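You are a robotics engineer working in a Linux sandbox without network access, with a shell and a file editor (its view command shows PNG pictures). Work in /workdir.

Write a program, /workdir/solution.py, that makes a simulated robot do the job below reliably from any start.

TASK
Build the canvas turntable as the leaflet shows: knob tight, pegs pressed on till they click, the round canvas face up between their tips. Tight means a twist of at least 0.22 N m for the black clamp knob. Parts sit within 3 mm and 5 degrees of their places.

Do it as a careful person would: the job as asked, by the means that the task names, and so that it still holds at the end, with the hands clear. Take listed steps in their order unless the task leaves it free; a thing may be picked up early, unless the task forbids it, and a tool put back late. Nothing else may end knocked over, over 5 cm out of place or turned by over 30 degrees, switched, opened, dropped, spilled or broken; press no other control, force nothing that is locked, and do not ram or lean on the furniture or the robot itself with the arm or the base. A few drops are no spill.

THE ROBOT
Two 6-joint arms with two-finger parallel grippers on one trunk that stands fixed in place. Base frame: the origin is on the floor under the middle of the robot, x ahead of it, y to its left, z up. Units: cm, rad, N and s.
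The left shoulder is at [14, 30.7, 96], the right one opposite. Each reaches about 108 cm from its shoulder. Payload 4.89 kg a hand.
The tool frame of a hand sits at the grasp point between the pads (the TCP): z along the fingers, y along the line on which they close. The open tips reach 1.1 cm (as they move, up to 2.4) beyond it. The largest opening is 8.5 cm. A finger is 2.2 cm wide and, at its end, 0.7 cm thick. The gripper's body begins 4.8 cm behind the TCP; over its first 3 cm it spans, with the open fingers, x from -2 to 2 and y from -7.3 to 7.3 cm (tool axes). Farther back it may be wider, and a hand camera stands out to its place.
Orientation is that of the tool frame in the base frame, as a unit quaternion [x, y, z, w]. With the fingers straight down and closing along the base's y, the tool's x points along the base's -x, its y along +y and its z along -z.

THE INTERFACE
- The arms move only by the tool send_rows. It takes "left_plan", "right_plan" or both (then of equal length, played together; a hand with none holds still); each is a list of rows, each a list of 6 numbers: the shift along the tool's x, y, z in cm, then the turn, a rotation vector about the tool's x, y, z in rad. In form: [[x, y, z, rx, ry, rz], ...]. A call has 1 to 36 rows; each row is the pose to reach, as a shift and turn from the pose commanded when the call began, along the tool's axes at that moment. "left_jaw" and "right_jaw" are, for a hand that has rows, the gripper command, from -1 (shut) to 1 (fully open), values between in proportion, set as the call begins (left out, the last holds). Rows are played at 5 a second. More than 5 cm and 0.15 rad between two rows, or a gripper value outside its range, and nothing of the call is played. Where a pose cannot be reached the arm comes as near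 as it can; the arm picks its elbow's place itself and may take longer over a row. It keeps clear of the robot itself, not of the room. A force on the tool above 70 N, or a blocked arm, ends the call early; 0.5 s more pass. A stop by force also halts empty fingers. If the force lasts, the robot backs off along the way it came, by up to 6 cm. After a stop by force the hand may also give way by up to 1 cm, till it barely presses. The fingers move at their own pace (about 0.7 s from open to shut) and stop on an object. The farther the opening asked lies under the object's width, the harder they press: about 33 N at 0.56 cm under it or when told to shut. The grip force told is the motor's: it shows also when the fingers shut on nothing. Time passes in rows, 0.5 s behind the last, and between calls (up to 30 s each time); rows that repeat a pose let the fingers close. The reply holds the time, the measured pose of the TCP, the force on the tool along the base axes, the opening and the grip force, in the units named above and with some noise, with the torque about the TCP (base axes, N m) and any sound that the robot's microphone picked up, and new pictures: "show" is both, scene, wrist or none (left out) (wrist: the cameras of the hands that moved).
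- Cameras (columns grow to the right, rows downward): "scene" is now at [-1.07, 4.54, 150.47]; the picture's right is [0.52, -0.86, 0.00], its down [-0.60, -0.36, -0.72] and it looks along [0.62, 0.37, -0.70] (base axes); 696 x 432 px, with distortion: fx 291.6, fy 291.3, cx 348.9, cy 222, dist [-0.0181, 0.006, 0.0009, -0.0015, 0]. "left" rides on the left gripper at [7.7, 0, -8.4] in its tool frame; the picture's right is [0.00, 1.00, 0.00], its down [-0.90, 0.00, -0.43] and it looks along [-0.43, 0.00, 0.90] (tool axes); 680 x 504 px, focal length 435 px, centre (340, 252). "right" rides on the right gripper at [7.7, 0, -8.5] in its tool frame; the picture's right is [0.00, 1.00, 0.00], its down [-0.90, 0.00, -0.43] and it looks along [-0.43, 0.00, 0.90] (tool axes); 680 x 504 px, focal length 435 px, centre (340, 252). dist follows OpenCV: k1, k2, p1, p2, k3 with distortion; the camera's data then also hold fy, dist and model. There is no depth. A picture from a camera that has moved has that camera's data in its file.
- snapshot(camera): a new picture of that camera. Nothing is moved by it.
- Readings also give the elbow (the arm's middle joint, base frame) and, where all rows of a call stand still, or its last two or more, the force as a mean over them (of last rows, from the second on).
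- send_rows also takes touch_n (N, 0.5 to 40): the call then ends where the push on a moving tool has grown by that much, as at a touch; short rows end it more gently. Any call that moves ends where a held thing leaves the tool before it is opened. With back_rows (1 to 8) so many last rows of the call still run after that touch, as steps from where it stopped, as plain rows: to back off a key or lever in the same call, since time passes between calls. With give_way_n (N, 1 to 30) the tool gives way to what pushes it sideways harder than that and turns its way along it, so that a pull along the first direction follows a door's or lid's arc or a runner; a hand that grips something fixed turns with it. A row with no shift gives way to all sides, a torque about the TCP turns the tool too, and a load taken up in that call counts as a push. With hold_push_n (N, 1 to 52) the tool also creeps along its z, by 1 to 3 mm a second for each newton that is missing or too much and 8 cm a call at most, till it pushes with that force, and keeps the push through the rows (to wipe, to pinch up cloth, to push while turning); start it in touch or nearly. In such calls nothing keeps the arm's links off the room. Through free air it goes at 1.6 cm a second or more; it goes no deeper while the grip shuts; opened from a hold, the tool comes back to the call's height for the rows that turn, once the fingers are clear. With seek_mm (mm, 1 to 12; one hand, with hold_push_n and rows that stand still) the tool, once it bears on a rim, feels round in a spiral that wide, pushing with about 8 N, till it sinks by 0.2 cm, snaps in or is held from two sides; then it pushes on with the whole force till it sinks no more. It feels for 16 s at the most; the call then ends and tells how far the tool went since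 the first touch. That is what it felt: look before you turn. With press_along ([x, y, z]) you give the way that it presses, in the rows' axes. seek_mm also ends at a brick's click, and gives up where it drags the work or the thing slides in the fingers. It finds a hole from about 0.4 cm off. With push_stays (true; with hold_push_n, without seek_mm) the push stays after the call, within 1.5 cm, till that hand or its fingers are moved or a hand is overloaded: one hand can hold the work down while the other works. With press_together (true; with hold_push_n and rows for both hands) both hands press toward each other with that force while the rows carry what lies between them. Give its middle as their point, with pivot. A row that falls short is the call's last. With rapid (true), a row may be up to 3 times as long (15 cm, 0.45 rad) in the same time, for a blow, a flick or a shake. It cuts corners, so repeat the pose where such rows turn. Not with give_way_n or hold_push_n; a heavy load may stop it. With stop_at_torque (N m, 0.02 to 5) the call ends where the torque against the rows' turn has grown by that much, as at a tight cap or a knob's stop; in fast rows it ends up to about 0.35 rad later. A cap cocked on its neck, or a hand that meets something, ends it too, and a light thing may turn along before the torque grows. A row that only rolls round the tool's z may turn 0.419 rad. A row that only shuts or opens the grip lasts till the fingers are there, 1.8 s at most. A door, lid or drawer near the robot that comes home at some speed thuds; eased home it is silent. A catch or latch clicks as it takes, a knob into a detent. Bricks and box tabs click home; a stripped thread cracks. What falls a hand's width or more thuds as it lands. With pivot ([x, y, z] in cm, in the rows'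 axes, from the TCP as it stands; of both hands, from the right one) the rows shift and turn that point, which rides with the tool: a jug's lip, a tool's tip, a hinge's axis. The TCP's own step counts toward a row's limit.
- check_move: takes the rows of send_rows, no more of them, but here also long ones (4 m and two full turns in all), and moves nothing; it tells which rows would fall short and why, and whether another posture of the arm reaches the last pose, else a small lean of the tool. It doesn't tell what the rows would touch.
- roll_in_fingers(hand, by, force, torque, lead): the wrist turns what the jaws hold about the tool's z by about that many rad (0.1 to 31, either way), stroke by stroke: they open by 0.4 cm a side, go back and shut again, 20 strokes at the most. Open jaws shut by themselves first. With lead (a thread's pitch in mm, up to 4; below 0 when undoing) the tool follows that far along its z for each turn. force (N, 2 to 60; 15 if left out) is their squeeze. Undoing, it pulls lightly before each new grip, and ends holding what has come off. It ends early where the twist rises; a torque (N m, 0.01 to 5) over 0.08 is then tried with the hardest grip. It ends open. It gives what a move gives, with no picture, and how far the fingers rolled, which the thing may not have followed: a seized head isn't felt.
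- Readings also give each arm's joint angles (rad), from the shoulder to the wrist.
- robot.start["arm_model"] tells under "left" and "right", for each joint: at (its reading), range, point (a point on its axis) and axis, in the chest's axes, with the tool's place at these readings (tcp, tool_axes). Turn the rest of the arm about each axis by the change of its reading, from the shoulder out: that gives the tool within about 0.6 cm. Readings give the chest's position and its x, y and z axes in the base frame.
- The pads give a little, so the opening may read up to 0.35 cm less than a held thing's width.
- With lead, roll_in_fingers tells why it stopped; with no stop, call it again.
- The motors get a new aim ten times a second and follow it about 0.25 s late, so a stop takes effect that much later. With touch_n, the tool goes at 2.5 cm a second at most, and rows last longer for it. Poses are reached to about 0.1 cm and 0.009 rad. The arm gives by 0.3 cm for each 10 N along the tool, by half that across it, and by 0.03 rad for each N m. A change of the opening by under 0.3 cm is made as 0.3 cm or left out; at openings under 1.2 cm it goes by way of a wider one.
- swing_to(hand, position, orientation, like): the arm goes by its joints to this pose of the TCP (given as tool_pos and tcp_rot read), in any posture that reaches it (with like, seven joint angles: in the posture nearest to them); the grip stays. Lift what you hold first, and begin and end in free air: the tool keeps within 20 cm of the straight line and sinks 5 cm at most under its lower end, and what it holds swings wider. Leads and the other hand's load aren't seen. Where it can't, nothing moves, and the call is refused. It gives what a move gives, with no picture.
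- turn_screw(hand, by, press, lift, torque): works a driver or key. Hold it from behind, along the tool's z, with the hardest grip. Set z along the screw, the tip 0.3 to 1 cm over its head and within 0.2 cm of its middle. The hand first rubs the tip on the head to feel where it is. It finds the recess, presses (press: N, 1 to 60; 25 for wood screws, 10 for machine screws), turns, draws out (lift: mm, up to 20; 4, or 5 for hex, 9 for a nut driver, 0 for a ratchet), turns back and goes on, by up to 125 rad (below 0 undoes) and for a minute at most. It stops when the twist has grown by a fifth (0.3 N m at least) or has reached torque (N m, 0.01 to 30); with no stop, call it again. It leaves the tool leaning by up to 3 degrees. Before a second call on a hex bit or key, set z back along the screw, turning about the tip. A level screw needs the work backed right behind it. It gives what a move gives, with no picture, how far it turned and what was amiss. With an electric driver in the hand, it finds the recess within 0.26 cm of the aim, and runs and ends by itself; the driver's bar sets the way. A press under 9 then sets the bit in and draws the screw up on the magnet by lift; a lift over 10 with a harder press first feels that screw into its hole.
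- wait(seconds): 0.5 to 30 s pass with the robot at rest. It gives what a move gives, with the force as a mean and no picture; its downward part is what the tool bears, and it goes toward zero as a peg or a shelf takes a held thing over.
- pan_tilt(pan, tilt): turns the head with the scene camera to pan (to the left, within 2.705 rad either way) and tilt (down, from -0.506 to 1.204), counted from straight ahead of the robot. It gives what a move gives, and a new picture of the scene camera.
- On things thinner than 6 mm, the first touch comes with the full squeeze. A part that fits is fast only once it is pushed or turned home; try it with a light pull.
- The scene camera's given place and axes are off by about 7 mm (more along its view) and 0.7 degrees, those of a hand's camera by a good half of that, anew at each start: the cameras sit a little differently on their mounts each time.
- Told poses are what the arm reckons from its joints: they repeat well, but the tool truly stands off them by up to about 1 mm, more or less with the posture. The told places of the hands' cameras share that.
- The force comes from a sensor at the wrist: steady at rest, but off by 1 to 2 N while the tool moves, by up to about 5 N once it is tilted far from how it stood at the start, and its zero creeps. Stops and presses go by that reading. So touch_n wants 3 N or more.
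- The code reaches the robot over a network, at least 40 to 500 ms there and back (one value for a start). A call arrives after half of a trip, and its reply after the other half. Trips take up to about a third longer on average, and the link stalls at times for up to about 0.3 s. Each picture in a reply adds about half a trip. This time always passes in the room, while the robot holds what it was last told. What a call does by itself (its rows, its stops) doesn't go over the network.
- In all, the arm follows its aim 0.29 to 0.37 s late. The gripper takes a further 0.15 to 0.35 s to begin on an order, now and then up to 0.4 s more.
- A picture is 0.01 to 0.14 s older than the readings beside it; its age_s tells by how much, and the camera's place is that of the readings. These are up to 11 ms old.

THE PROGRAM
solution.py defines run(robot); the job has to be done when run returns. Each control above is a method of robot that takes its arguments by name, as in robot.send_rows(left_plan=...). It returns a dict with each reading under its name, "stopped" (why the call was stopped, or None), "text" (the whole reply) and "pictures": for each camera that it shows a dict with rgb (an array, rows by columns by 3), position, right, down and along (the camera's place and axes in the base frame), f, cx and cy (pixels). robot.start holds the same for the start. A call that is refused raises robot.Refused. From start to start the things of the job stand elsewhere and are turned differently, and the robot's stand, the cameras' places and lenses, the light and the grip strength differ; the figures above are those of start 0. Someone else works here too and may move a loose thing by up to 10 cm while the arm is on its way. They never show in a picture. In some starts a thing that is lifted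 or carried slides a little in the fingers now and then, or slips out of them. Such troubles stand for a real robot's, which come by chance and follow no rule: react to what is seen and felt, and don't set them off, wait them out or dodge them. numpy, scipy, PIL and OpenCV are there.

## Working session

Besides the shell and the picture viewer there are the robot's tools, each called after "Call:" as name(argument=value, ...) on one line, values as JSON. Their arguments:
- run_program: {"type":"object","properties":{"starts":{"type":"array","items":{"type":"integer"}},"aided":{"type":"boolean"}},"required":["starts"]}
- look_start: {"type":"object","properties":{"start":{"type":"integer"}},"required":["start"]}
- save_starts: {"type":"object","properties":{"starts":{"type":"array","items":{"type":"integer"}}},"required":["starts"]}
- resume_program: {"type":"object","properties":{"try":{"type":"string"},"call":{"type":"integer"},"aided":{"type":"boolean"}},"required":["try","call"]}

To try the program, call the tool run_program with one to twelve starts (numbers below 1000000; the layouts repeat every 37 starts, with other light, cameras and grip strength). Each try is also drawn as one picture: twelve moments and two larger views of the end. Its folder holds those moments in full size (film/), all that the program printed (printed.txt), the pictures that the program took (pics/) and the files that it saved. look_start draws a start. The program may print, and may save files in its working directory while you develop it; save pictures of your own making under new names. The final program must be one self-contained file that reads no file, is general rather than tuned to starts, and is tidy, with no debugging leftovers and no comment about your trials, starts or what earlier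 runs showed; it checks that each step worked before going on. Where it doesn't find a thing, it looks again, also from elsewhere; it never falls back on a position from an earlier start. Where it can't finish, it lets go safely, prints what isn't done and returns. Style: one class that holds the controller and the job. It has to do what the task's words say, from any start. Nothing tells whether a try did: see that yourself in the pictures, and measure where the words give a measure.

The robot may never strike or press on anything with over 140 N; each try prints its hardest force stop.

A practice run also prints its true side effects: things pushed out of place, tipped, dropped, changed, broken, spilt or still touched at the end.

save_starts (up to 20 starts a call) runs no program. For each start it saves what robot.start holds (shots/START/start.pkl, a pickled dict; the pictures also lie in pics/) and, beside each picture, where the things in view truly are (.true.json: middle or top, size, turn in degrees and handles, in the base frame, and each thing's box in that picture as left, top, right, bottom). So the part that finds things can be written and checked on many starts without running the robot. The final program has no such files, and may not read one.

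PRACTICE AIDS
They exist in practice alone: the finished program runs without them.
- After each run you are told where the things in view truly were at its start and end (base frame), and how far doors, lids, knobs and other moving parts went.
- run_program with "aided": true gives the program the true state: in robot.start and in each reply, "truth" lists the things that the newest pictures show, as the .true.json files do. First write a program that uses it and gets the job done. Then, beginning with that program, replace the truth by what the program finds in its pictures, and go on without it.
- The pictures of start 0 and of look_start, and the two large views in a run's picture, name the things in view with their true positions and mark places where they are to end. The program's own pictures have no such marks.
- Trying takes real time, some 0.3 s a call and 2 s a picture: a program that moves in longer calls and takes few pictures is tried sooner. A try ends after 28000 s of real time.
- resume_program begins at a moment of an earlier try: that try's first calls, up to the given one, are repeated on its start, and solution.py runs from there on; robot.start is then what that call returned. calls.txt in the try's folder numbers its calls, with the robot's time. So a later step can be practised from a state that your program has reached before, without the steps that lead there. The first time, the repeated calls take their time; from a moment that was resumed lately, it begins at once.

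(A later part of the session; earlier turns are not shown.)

```bash
cd /workdir && sed -n 308,560p src/b_job.py
```

```text
            if error < 0.8:
                return
        raise RuntimeError("the hand camera can't be calibrated")

    def follow(self, view, wide=False):
        """Measures where the turntable stands and how its platter is turned; tells whether it could."""
        spins = self.has("platter")
        shape = self.built(self.pieces[3:] if spins else None)
        twist = 0.1 if spins else 0.0
        guesses = [self.stand]
        if wide:
            name = "platter" if spins else "foot"
            height = PARTS[name].seat or TABLE
            guesses += [upright(np.r_[guess[:2, 3], TABLE], yaw_of(self.stand))
                        for guess in round_guesses(view, name, height)[:3]]
        best, support = None, 0.55
        for guess in guesses:
            if wide and spins:
                guess = best_turn(view, shape, sweep(view, shape, guess, [0.6, 0.6, 0, 0, 0, 0]),
                                  2 * np.pi if self.has("arm") else np.pi / 2)
            pose = sweep(view, shape, guess, [0.7 - 4 * twist] * 2 + [0, 0, 0, twist])
            pose, share = fit(view, shape, pose, [1, 1, 0, 0, 0, twist])
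            if share > support:
                best, support = pose, share
        if best is not None:
            self.stand = best
        return best is not None

    def shows(self, view, piece):
        """1 if the picture shows this piece in its place, -1 if it shows the place empty, else 0."""
        part, pose = PARTS[piece[0]], self.place_of(piece)
        if not in_sight(view, carry(pose, [part.face[2] * UP]))[0]:
            return 0
        return np.sign(match(view, part.shape, sweep(view, part.shape, pose, [0.2, 0.2, 0, 0, 0, 0])) - 0.42)

    def settle_quarter(self, view):
        """Of the platter's quarter turns, takes the one that puts its arms or pegs where they show."""
        pieces = [piece for piece in self.pieces if piece[0] == ("peg" if self.has("peg") else "arm")]
        votes = [sum(self.shows(view, (*piece[:3], piece[3] + quarter)) for piece in pieces)
                 for quarter in QUARTERS]
        self.stand = self.stand @ upright((0, 0, 0), QUARTERS[np.argmax(votes)])

    def look_at_turntable(self, heading, aim=(0, 0, 0)):
        """Looks at the turntable, and at the held part; gives the picture once the platter rests."""
        height = 22 if self.has("platter") else 20
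        ahead = -0.3 if self.held and self.held.name == "platter" else 5
        for attempt in range(6):
            point = carry(self.stand, 0.5 * np.asarray(aim))
            point[2] = 81.2 if self.has("platter") else 78.4
            if attempt in (2, 4):
                self.travel(viewpoint(point, heading + 0.3 * attempt - 0.9, 40, 2 * ahead - 1))
            else:
                self.travel(viewpoint(point, heading, height, ahead))
            view, before = self.look(), self.stand
            view.blockers += [(PARTS[name].shape, pose) for name, places in self.loose.items()
                              for pose in places if gap(pose[:3, 3], self.stand[:3, 3]) < 10]
            if self.held:
                self.measure_grip(view)
            if self.follow(view) or self.follow(view, wide=True):
                self.settle_quarter(view)
                if (attempt not in (2, 4) and gap(before[:3, 3], self.stand[:3, 3]) < 1.5
                        and abs(wrap(yaw_of(before) - yaw_of(self.stand))) < 0.04):
                    return view
        raise RuntimeError("the turntable isn't to be seen at rest")

    def measure_grip(self, view):
        """Measures how the held part sits between the fingers; tells whether it could."""
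        held = self.held
        shape, expected = PARTS[held.name].shape, view.tool @ held.grip
        twist = 0.02 if held.name in ("arm", "platter") else 0.0
        if held.name == "canvas":
            free = [0, 0, 0.1, 0.005, 0.005, 0]
            flat = view.tool @ self.canvas_grip(held.grip[:3, 3])
            pose = sweep(view, CANVAS_RIM, flat, [0, 0, 0.25, 0.008, 0.008, 0])
            pose = between_ends(view, fit(view, CANVAS_RIM, pose, free)[0])
            pose, support = fit(view, CANVAS_RIM, pose, free)
            sure = support > 0.25
        else:
            free = [0.5, 0.2, 0.5, 0.01, 0.1, twist]
            pose = sweep(view, shape, expected, [0.4, 0.2, 0, 0, 0, 0])
            pose, _ = fit(view, shape, pose, [0.5, 0.2, 0, 0, 0, twist])
            slid, support = fit(view, shape, pose, free)
            change = np.linalg.inv(pose) @ slid
            if abs(change[2, 3]) > 0.14 or tilt_of(change) > 0.045:
                pose = slid
            for tilts in ([0.0], np.linspace(-0.6, 0.6, 13)):
                for tilt in tilts if support < 0.6 else ():
                    trial = turned(expected, tilt * expected[:3, 1], carry(expected, held.hold.middle * UP))
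                    trial = sweep(view, shape, trial, [1.2, 0, 0.9, 0, 0, 0])
                    trial, share = fit(view, shape, trial, free)
                    if share > support + 0.03:
                        pose, support = trial, share
            sure = support > 0.4
        if sure:
            held.grip = np.linalg.inv(view.tool) @ pose
        view.blockers.append((shape, view.tool @ held.grip))
        return sure

    # Picking up

    def turn_of(self, pose):
        """Parts are taken from the turntable outward; one that lies askew off it waits for more room."""
        distance = gap(pose[:3, 3], self.stand[:3, 3])
        return tilt_of(pose) > 0.3 and distance > 12, distance

    def beside_foot(self, point):
        return point[2] < 78 and 5 < gap(point, self.stand[:3, 3]) < 13

    def facing(self, point):
        """The heading for a look at a point; under the turntable's arms the camera sees from outside."""
        x, y, _ = self.stand[:3, 3] - point
        return np.arctan2(y, x) if self.beside_foot(point) else self.easy_heading(point)

    def peer(self, point, heading, height, ahead, opening=None):
        """A picture of a point from close by, with the fingers clear of the turntable."""
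        goal = viewpoint(point, heading, height, 10 if self.beside_foot(point) else ahead)
        if gap(goal[:3, 3], self.stand[:3, 3]) < 17:
            goal[2, 3] = max(goal[2, 3], self.top_height() + 3)
        self.travel(goal, opening)
        return self.look()

    def find(self, name):
        """Looks at a loose part from close by, searching first for one that has gone astray."""
        part = PARTS[name]
        height, ahead = (29, 6.5) if part.face[1] > 5 else (21, 5.5)
        spots = self.spots_round(self.stand[:3, 3])
        point = self.homes[name][0][:3, 3] if self.homes[name] else self.rack[:3, 3]
        if self.lost is not None:
            point, self.lost = self.lost[:3, 3], None
            spots = [point, point + (-9, 6, 0), point + (5, -10, 0)] + spots
        misses = 0
        while misses < 5:
            if self.missing(name) and spots:
                self.record(self.overlook(spots.pop(0)), name)
            elif self.loose[name]:
                pose = min(self.loose[name], key=self.turn_of)
                point = middle_of(name, pose) - part.hold.middle * UP
                heading = self.facing(point) + (0, 0.7, -0.7, 1.4, -1.4)[misses]
                if name != "canvas" and tilt_of(pose) < 0.05 and not misses and not self.beside_foot(point):
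                    heading = yaw_of(self.best_grasp(name, pose)[0]) + np.pi
                view = self.peer(point, heading, height, ahead, part.hold.span if name != "canvas" else 8.5)
                self.forget(name, pose)
                remembered = list(self.loose[name])
                self.record(view, name)
                for other in self.loose[name]:
                    if gap(middle_of(name, other), point) < 2 and all(other is not old for old in remembered):
                        return self.settled(view, name, other)
                spots, misses = [point] + spots, misses + 1
            elif part.face[1] < 5 and gap(point, self.rack[:3, 3]) < 20 and self.shift_canvas():
                spots = [carry(self.rack, (-10, 0, 0))]
            else:
                break
        raise LookupError(f"The {name} isn't to be found.")

    def settled(self, view, name, pose):
        """A part's pose measured again: level on what bears it, or else with a second picture."""
        part, eye = PARTS[name], view.camera[:3, 3]
        height = min((part.rest, part.seat, BOARD, TABLE), key=lambda z: abs(z - pose[2, 3]))
        point = eye + (pose[:3, 3] - eye) * (height - eye[2]) / (pose[2, 3] - eye[2])
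        twist = 0.05 if name in ("arm", "platter") else 0.0
        best, _ = fit(view, part.shape, upright(point, yaw_of(pose)), [1, 1, 0, 0, 0, twist])
        self.forget(name, pose)
        if name == "canvas" or tilt_of(pose) > 0.07 or abs(height - pose[2, 3]) > 0.7:
            view.blockers.append((self.built(), self.stand))
            guesses = [guess for guess in self.askew(view, name) if gap(guess[:3, 3], point) < 6] + [pose]
            if match(view, part.shape, guesses[0]) > match(view, part.shape, best) + 0.1:
                point[:2] += middle_of(name, pose)[:2] - pose[:2, 3]
                heading = self.facing(point)
                heading -= np.copysign(0.8 if self.beside_foot(point) else 1.2,
                                       wrap(yaw_of(view.tool) + np.pi - heading))
                second = self.peer(point, heading, eye[2] - height, 8)
                second.blockers += view.blockers[1:]
                best = seen_twice(view, second, name, guesses[:6])
        self.loose[name].append(best)
        return best

    def roomiest(self, name, place, tools, openings, costs):
        """Of tool poses at a part's place, the one that best keeps clear of all else, with its room."""
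        things = [(self.built(), self.stand), (RACK, self.rack), (BOUNDS, self.rack)]
        things += [(PARTS[kind].shape, pose) for kind, places in self.loose.items() for pose in places
                   if kind != name or gap(pose[:3, 3], place[:3, 3]) > 2]
        balls = np.array(list(map(self.hand_at, tools, openings)))
        centres, radii = balls[..., :3].reshape(-1, 3), balls[..., 3].ravel()
        room = [distance_to(shape, carry(np.linalg.inv(pose), centres)) for shape, pose in things]
        room.append(np.where(radii > 0, centres[:, 2] - BOARD, 2))
        room.append(np.hypot(*(centres - self.bases["left"])[:, :2].T) - 6)
        room = (np.min(room, 0) - radii).reshape(len(tools), -1).min(1)
        worth = np.minimum(room, 2) - costs - 10 * (room < 0.15)
        for index, tool in enumerate(tools):
            wrist = abs(self.wrist_turn(tool[:3, 3], yaw_of(tool) + np.pi))
            worth[index] -= 0.3 * wrist + 20 * (wrist > 2.75 - 0.5 * (np.pi - tilt_of(tool)))
            worth[index] -= 20 * self.overreach(backed(tool, 3.5)).any()
            for other in self.blocked:
                if gap(other[:3, 3], tool[:3, 3]) < 2 and abs(other[:3, 1] @ tool[:3, 1]) > 0.85:
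                    worth[index] -= 1.5 + 1.5 * (other[:3, 0] @ tool[:3, 0] > 0.97)
        return tools[worth.argmax()], room[worth.argmax()]

    def grasp_at(self, name, pose, axes):
        """The tool pose with these axes that pinches the part and keeps the tips off the ground."""
        hold = hold_for(name, pose, axes)
        tips = carry(pose, hold.middle * UP) + (hold.middle - hold.tips) * axes[:, 2]
        lowest = extent(PARTS[name].shape, pose)[0][2]
        floor = max(lowest + min(hold.tips, 0.08), (BOARD if lowest > BOARD - 0.3 else TABLE) + 0.08)
        corner = tips[2] - np.abs(axes[2, :2]) @ (1.1, hold.width / 2 + 1)
        return backed(pose_of(tips + max(floor - corner, 0) * UP, axes), finger_reach(hold.width))

    def best_grasp(self, name, pose):
        """How to take a part: along its axis if that can be done, else leaning; with the room left."""
        count = {"arm": 2, "platter": 4}.get(name, 24)
        if count == 24:
            way = np.arctan2(pose[2, 1], pose[2, 0]) if tilt_of(pose) > 0.02 else (
                self.easy_heading(pose[:3, 3]) - yaw_of(pose))
            pose = pose @ upright((0, 0, 0), way)
        ways = []
        for lean in (0, 0.6, -0.6, -0.8, -1.0)[:1 if name == "platter" else 5]:
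            for heading in 2 * np.pi * np.arange(count) / count:
                axes = pose[:3, :3] @ fingers_down(heading, lean)
                if axes[2, 2] < -0.5:
                    ways.append((axes, 4 * (lean != 0) + abs(lean) + 5 * abs(axes[2, 1])))
        if name == "peg" and tilt_of(pose) > 1.2:
            ways += [(fingers_down(np.arctan2(*pose[1::-1, 2]) + quarter, lean), 8 + abs(lean))
                     for quarter in QUARTERS for lean in (0, 0.5, -0.5, -0.8, -1.0)]
        if not ways:
            raise LookupError(f"The {name} lies upside down.")
        return self.roomiest(name, pose, [self.grasp_at(name, pose, axes) for axes, _ in ways],
                             [hold_for(name, pose, axes).span for axes, _ in ways],
                             np.array([cost for _, cost in ways]))

    def grasp(self, name):
        """Closes the fingers on a loose part; tells whether it got that far."""
        part, pose = PARTS[name], self.find(name)
        goal, room = self.best_grasp(name, pose)
        hold = hold_for(name, pose, goal[:3, :3])
        refusals = sum(gap(other[:3, 3], goal[:3, 3]) < 1 for other in self.blocked)
        if (room < 0.15 or refusals > 1) and self.make_room(name, pose):
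            return False
        if name != "arm":
            pose = pose @ upright((0, 0, 0), yaw_of(np.linalg.inv(pose) @ goal) + np.pi)
        if self.travel(backed(goal, 3.5), hold.span - np.clip(0.6 - 2 * room, 0, 0.8),
                       **{"touch_n": 9} if room < 0.15 else {}):
            view = self.look()
            view.blockers += [(self.built(), self.stand), (RACK, self.rack)]
            slack = float(tilt_of(pose) > 0 or pose[2, 3] not in (part.rest, BOARD, TABLE))
            pose = sweep(view, part.shape, pose, [0.3, 0.3, 0.3 * slack, 0, 0, 0])
            pose, support = fit(view, part.shape, pose, [1, 1, 0.3 * slack, 0.03 * slack, 0.03 * slack,
                                                         0.03 * (name in ("arm", "platter"))])
            if support < 0.45:
                return False
            goal = self.grasp_at(name, pose, self.tool[:3, :3])
            if self.move(goal, 0.5, touch_n=5):
                self.move(backed(self.tool, 0.1))
        if np.linalg.norm(self.tool[:3, 3] - goal[:3, 3]) > 0.3 + 0.6 * (hold.middle - hold.tips):
            self.blocked.append(goal)
```

```bash
cd /workdir && sed -n 560,785p src/b_job.py; cat src/c_dev.py; cat mk.sh
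```

```text
            self.blocked.append(goal)
            self.move(backed(self.tool, 3.5))
            return False
        self.set_opening(0)
        grip = np.linalg.inv(self.tool) @ pose
        grip[1, 3] -= carry(grip, hold.middle * UP)[1]
        self.held = SimpleNamespace(name=name, grip=grip, hold=hold)
        self.forget(name, pose)
        return True

    def vacant(self, names, but=None):
        """The places where parts of these kinds were laid out and nothing lies now, but one part."""
        taken = [pose[:3, 3] for places in self.loose.values() for pose in places if pose is not but]
        return [home for name in names for home in self.homes[name]
                if all(gap(home[:3, 3], point) > 3.5 for point in taken)]

    def room_along(self, name, pose):
        """The room, up to 1, for a grasp with which a part that lies so can be stood up."""
        tool, room = self.best_grasp(name, pose)
        return min(room, 1) * (tool[:3, 2] @ pose[:3, 2] < CROSSWISE)

    def set_down(self):
        """Stands the held part on a vacant place to be taken anew; one held crosswise is laid there."""
        name, grip = self.held.name, self.held.grip
        crosswise = grip[2, 2] > CROSSWISE
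        attitude = pose_of(axes=self.carried[:3, :3]) if crosswise else np.eye(4)
        homes = self.vacant([name] + ["bearing", "ring", "knob"] * int(crosswise)) or self.homes[name]
        places = []
        for home, yaw in product(homes, np.arange(0, 6.28, np.pi if name == "arm" else np.pi / 12)):
            pose = home @ upright((0, 0, 0), yaw) @ attitude
            wanted, now = extent(PARTS[name].shape, home), extent(PARTS[name].shape, pose)
            shift = np.r_[np.mean(wanted, 0)[:2] - np.mean(now, 0)[:2], wanted[0][2] - now[0][2]]
            places.append(pose_of(shift) @ pose)
        costs = [-3 * self.room_along(name, place) if crosswise else 0 for place in places]
        goal, _ = self.roomiest(name, self.stand, [self.holding(place) for place in places],
                                [self.held.hold.span] * len(places), np.array(costs))
        self.travel(raised(goal, 3))
        self.move(raised(goal, -0.4), 0.3, touch_n=4)
        self.release()
        self.loose[name].append(goal @ grip)
        self.move(backed(self.tool, 5), 1.5)

    def make_room(self, name, pose):
        """Frees a part that the fingers can't get round; tells whether it tried."""
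        if gap(pose[:3, 3], self.rack[:3, 3]) < 12 and self.shift_canvas():
            return True
        part = PARTS[name]
        middle = np.mean(extent(part.shape, pose), 0)
        homes = self.vacant([name] if name == "arm" else ["bearing", "ring", "knob"], pose)
        ways = [(np.mean(extent(part.shape, home), 0) - middle) * (1, 1, 0) for home in homes]
        ways = [way for way in ways if np.linalg.norm(way) > 1]
        if (name in ("peg", "platter") or tilt_of(pose) > 0.1 or not ways
                or abs(pose[2, 3] - homes[0][2, 3]) > 0.3):
            return False
        way = min(ways, key=np.linalg.norm)
        way *= min(1, 8 / np.linalg.norm(way))
        heading = np.arctan2(-way[1], -way[0])
        axes = fingers_down(heading, 0.35)
        if name == "arm":
            axes = fingers_down(heading + np.pi * (abs(self.wrist_turn(middle, heading)) > 1.6))
        top = backed(pose_of(np.r_[middle[:2], pose[2, 3] + part.face[2]], axes), finger_reach(0))
        self.travel(backed(top, 2), opening=0)
        self.move(backed(top, -1), 0.3, touch_n=4)
        start = self.tool
        self.play(stretch(start, pose_of(way) @ start, 0.4), hold_push_n=5,
                  press_along=(-UP @ start[:3, :3]).tolist())
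        self.move(backed(self.tool, 3), 1.0)
        self.forget(name, pose)
        self.lost = self.tool
        return True

    def shift_canvas(self):
        """Slides the canvas along its rack, off what lies under it; tells whether it did."""
        if not self.loose["canvas"] or gap(self.loose["canvas"][0][:3, 3], self.rack[:3, 3]) > 2:
            return False
        start, end = (pose_of(carry(self.rack, (along, 0, 7.8)), fingers_down(yaw_of(self.rack)))
                      for along in (-10, -3.4))
        self.travel(raised(start, 2), opening=0)
        self.move(start, 0.5, touch_n=5)
        self.move(end, 0.4, touch_n=10)
        self.move(start, 1.5)
        self.loose["canvas"] = [upright(carry(self.rack, (5.3, 0, PARTS["canvas"].rest - TABLE)))]
        return True

    # Putting on

    def next_piece(self, name):
        """Where the next part of this kind belongs: (name, height, radius, bearing) on the stand."""
        radius = {"arm": ARM_RADIUS, "peg": STUD_RADIUS}.get(name, 0.0)
        taken = [piece[3] for piece in self.pieces if piece[0] == name]
        options = [(name, PARTS[name].seat - TABLE, radius, row)
                   for row in (ROWS if radius else [0.0]) if row not in taken]
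        begun = [piece for piece in options if self.held and self.on_pin(piece)]
        if name == "arm" and not begun:
            back = np.pi * (self.held.grip[0, 0] > 0)
            return min(options, key=lambda piece: abs(self.wrist_turn(
                self.stand[:3, 3], yaw_of(self.stand) + piece[3] + back)))
        return (begun + options)[0]

    def place_of(self, piece):
        """A piece's pose; a peg is turned along its arm, other round parts to a gap between two arms."""
        name, height, radius, bearing = piece
        yaw, between = yaw_of(self.stand) + bearing, self.gap_heading()
        yaw = {"arm": yaw, "peg": between + wrap(yaw - between, np.pi)}.get(name, between)
        return upright(carry(self.stand, radius * unit(bearing) + height * UP), yaw)

    def gap_heading(self):
        easy = self.easy_heading(self.stand[:3, 3])
        return easy + wrap(yaw_of(self.stand) - easy, np.pi / 2)

    def target(self, view, piece):
        """The pose at which the held part has to end; a peg goes by the arm that carries it."""
        seat = self.place_of(piece)
        if piece[0] == "peg":
            arm = self.place_of(("arm", PARTS["arm"].seat - TABLE, ARM_RADIUS, piece[3]))
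            view.blockers.append((self.built([p for p in self.pieces if p[0] in ("ring", "knob")]),
                                  self.stand))
            arm, support = fit(view, PARTS["arm"].shape, arm, [0.1, 0.1, 0, 0, 0, 0.02])
            if support > 0.5:
                seat[:2, 3] = carry(arm, [STUD_RADIUS - ARM_RADIUS, 0, 0])[:2]
        return seat

    def holding(self, pose):
        """The tool pose at which the held part has this pose."""
        return pose @ np.linalg.inv(self.held.grip)

    @property
    def carried(self):
        """The pose of the held part."""
        return self.tool @ self.held.grip

    def on_pin(self, piece):
        """Whether the held part is threaded over its pin."""
        now, seat = self.carried, self.place_of(piece)
        return (gap(now[:3, 3], seat[:3, 3]) < 0.4 and tilt_of(now) < 0.15
                and now[2, 3] < PARTS[piece[0]].pin + 0.1
                and (piece[0] != "arm" or abs(wrap(yaw_of(now) - yaw_of(seat))) < 0.15))

    def thread(self, piece):
        """Brings the held part over its pin and lowers it till it touches; tells whether it got there."""
        part = PARTS[piece[0]]
        heading = yaw_of(self.holding(self.place_of(piece))) + np.pi
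        seat = self.target(self.look_at_turntable(heading, piece[2] * unit(piece[3])), piece)
        for _ in range(3):
            if self.move(self.holding(raised(seat, part.pin + 0.5 - part.seat)), 2.5, touch_n=8):
                return False
            self.measure_grip(self.look())
            now = self.carried
            if gap(now[:3, 3], seat[:3, 3]) < 0.25 and tilt_of(now) < 0.03:
                break
        self.idle_force = self.reading["left_ft_force"][2]
        above = pose_of(np.r_[seat[:2, 3] - now[:2, 3], part.pin - now[2, 3]]) @ self.tool
        depths = np.r_[np.arange(-0.35, 0.6, 0.08), np.arange(0.7, part.pin - part.seat + 0.5, 0.25)]
        self.play([raised(above, -depth) for depth in depths], touch_n=4)
        return True

    def work_down(self, name):
        """Pushes, twists and wiggles the held part down its pin; tells whether it went all the way."""
        part = PARTS[name]
        enough = part.seat + {"washer": 0.5, "peg": 0.5}.get(name, 0.17)
        tries = [(10, 0, 0), (10, 0, 2), (10, 0, 4)]
        if name not in ("arm", "peg"):
            tries = [(5, 0, 0)] + 5 * [(5, 0.11, 0)] + [(8, 0, 2)] + 5 * [(8, -0.11, 0)] + [(10, 0, 4)]
        for force, twist, seek in tries:
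            before = self.carried
            if before[2, 3] < enough:
                break
            self.push(force, goal=turned(self.tool, twist * UP, before[:3, 3]) if twist else None,
                      **{"seek_mm": seek} if seek else {})
            if enough < self.carried[2, 3] < before[2, 3] - 0.3 and name != "peg":
                self.move(raised(self.tool, part.seat - 0.3 - self.carried[2, 3]), 0.25, touch_n=5)
        return self.carried[2, 3] < enough

    def click_peg(self, piece):
        """Presses the held peg, leaning outward as the platter gives; tells whether it clicked.

        One that stays high has missed its stud.  The fingers slide down a peg's sides at the hardest
        push, which is therefore made on its shoulder.
        """
        peg, axes = self.carried, self.tool[:3, :3]
        lean, pivot = 0.03 * unit(yaw_of(self.stand) + piece[3] + np.pi / 2), np.r_[peg[:2, 3], 79.4]
        self.push(28, rows=6, goal=turned(self.tool, lean, pivot))
        if self.clicked or self.carried[2, 3] > PARTS["peg"].seat + 0.2:
            return self.clicked
        self.push(40, rows=6)
        if not self.clicked:
            self.ease_off()
            self.release()
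            self.move(backed(pose_of(carry(peg, 4.2 * UP), axes), finger_reach(1.6)), 1.0)
            self.set_opening(1.6)
            self.push(4, rows=6)
            self.set_opening(0)
            self.push(50, rows=10, goal=turned(self.tool, lean, pivot))
        return self.clicked

    def count_pegs(self):
        """Puts a peg whose stud is seen to be empty back among the things to do."""
        view = self.look_at_turntable(self.gap_heading())
        for piece in [piece for piece in self.pieces if piece[0] == "peg" and self.shows(view, piece) < 0]:
            self.pieces.remove(piece)
            self.to_do.insert(0, "peg")

    def level_platter(self):
        """Frees a platter that stays tilted from the pressing, by a light push on its highest peg."""
        shape = self.built(self.pieces[3:])
        pegs = [piece for piece in self.pieces if piece[0] == "peg"]
        for force in (4, 7, 10):
            view, pose = self.look_at_turntable(self.gap_heading()), self.stand
            for reaches in ((5, 4, 3, 2), (3, 2, 1.5, 1.5)):
                pose, _ = fit(view, shape, pose, [1, 1, 0.3, 0.03, 0.03, 0.05], reaches)
            if tilt_of(pose) < 0.014:
                break
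            highest = self.place_of(max(pegs, key=lambda peg: pose[2, :3] @ unit(peg[3])))
            top = backed(pose_of(carry(highest, 4.7 * UP), fingers_down(self.gap_heading())), finger_reach(0))
            self.travel(raised(top, 1), opening=0)
            self.move(raised(top, -0.8), 0.2, touch_n=force)
            self.move(raised(top, 2), 1.0)
            self.set_opening(3.8)

    def release(self):
        span, self.held = self.held.hold.span if self.held else 2.5, None
        self.set_opening(span)

    def seated(self, piece):
        """Looks whether the part lies in its place on the turntable, from a second side if need be."""
        name, before, others = piece[0], self.stand, self.built()


# ---- development harness (not part of the final program)
import pickle, time, traceback, sys
np.set_printoptions(precision=2, suppress=True, linewidth=200)
LOG = []; OUT = open('trace.txt', 'w'); STATE = {}
def say(*a):
    print(*a, file=OUT); OUT.flush()
def where():
    f = sys._getframe(2); names = []
    while f:
        if f.f_code.co_name in TurntableBuilder.__dict__ and f.f_code.co_name not in ('send', 'play', 'look', 'build'): names.append(f.f_code.co_name)
        f = f.f_back
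    return '<'.join(names[:3])
class Proxy:
    def __init__(s, r): s.r = r; s.start = r.start; s.Refused = r.Refused; s.n = 0; s.last = r.start; s.out = open('log.pk', 'wb')
    def __getattr__(s, name):
        def call(**kw):
            s.n += 1
            if s.n > STATE.get('max', 1500): raise KeyboardInterrupt
            x = getattr(s.r, name)(**kw); w = where()
            if name == 'snapshot':
                pic = dict(x['pictures'][kw['camera']]); pic['png'] = cv2.imencode('.png', pic.pop('rgb'))[1]
                b = STATE['b']
                pickle.dump(dict(n=s.n, where=w, pic=pic, truth=x.get('truth'), opening=s.last['left_opening'], state={k: v for k, v in b.__dict__.items() if k not in ('robot', 'reading')}), s.out); s.out.flush()
                STATE['truth'] = x.get('truth'); say(f'#{s.n} LOOK {w}')
            else:
                s.last = x; h = 'right' if 'right_plan' in kw else 'left'
                ex = [l[:110] for l in x['text'].split('\n') if not l.startswith(('left_', 'right_', 'chest', 'head ', 'clock', 'left joints', 'right joints'))]
                op = {k: (round(v, 2) if isinstance(v, float) else v) for k, v in kw.items() if not k.endswith('plan') and k not in ('press_along', 'position', 'orientation', 'like')}
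                say(f"#{s.n} t{x['clock']} {w} n{len(kw.get(h+'_plan', []))} {op or ''} {h[0]}{x[h+'_tool_pos']} F{x[h+'_ft_force']} Mz{x[h+'_moment'][2]} w{x[h+'_opening']} j7 {x[h+'_joint angles'][6]}", *ex)
                b = STATE.get('b')
                if b and b.held and b.held.name == 'canvas':
                    p = pose_of(x['left_tool_pos'], Rotation.from_quat(x['left_tcp_rot']).as_matrix()) @ b.held.grip
                    say('      carried', short(p), 'stand', b.stand[:2, 3])
            return x
        return call
def short(v):
    if isinstance(v, np.ndarray) and v.shape == (4, 4): return f'P{v[:3,3]} yaw{np.degrees(yaw_of(v)):.1f} tilt{np.degrees(min(tilt_of(v),np.pi-tilt_of(v))):.1f}'
    if isinstance(v, (tuple, list)): return '(' + ' '.join(short(x) for x in v) + ')'
    if isinstance(v, SimpleNamespace): return '~'
    if isinstance(v, float): return f'{v:.2f}'
    return str(v)
FITS = []
_fit = fit
def fit(*a, **k):
    r = _fit(*a, **k); FITS.append(r[1]); return r
def tr(name):
    t = STATE.get('truth') or []
    return [(x['centre'], x['yaw'], x['tilt']) for x in t if x['name'].endswith(' ' + name)]
def spy(name, extra=None):
    f = getattr(TurntableBuilder, name)
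    def g(self, *a, **k):
        n = len(FITS); r = f(self, *a, **k)
        say('   ', name, short(a), '->', short(r), 'sup', np.array(FITS[n:][-4:]), extra(self, a, r) if extra else '')
        return r
    setattr(TurntableBuilder, name, g)
def grip_info(s, a, r):
    g = s.held.grip; p = a[0].tool @ g; t = min(tr(s.held.name) or [([0, 0, 0],)], key=lambda x: np.linalg.norm(x[0] - p[:3, 3]))
    return f'grip {g[:3,3]} tilt {np.degrees(g[:3,2]).round(1)[:2] if s.held.name!="canvas" else np.degrees(g[:3,2]).round(1)[::2]} at {p[:3,3]} true {t}'
spy('measure_grip', grip_info); spy('follow', lambda s, a, r: f'{short(s.stand)} true {tr("foot")} {tr("platter") if s.has("platter") else ""}')
spy('find', lambda s, a, r: min(tr(a[0]) or [([0, 0, 0],)], key=lambda x: np.linalg.norm(x[0] - r[:3, 3])))
spy('target'); spy('work_down', lambda s, a, r: round(s.carried[2, 3], 2)); spy('seated', lambda s, a, r: tr(a[0][0])); spy('grasp'); spy('pick_canvas'); spy('make_room'); spy('level_platter', lambda s, a, r: tr('peg')); spy('shift_canvas'); spy('set_down'); spy('canvas_offset', lambda s, a, r: (tr('canvas'), tr('peg')))
spy('calibrate', lambda s, a, r: f'{s.mount[:3,3]} {np.degrees(Rotation.from_matrix(s.mount[:3,:3]).as_rotvec())}')
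spy('survey', lambda s, a, r: {k: [p[:3, 3].round(1).tolist() for p in v] for k, v in s.loose.items()})
def summary(name):
    f = getattr(TurntableBuilder, name)
    def g(self, *a):
        r = f(self, *a); line = f"{a[0] if a else 'canvas'}{'' if r else ' FAILED'}@{self.robot.n}"; say('=====', line); print(line, end=' ')
        pickle.dump({k: v for k, v in self.__dict__.items() if k not in ('robot', 'reading')}, open(f'state{self.robot.n}.pkl', 'wb'))
        return r
    setattr(TurntableBuilder, name, g)
summary('attempt')
_init = TurntableBuilder.__init__
def __init(self, robot):
    _init(self, robot); STATE['b'] = self
TurntableBuilder.__init__ = __init
_run = run
def run(robot):
    try: _run(Proxy(robot))
    except BaseException: say(traceback.format_exc()); print(traceback.format_exc()[-600:])
DEFAULTS = {'shoulder': np.array([6.0, 42.0, 96.0]), 'blocked': [], 'canvas_aim': np.zeros(3)}
#!/bin/sh
cd /workdir
if [ "$1" = final ]; then cat src/a_vision.py src/b_job.py > solution.py; else cat src/a_vision.py src/b_job.py src/c_dev.py $2 > solution.py; fi
python3 -m py_compile solution.py && wc -l solution.py
```

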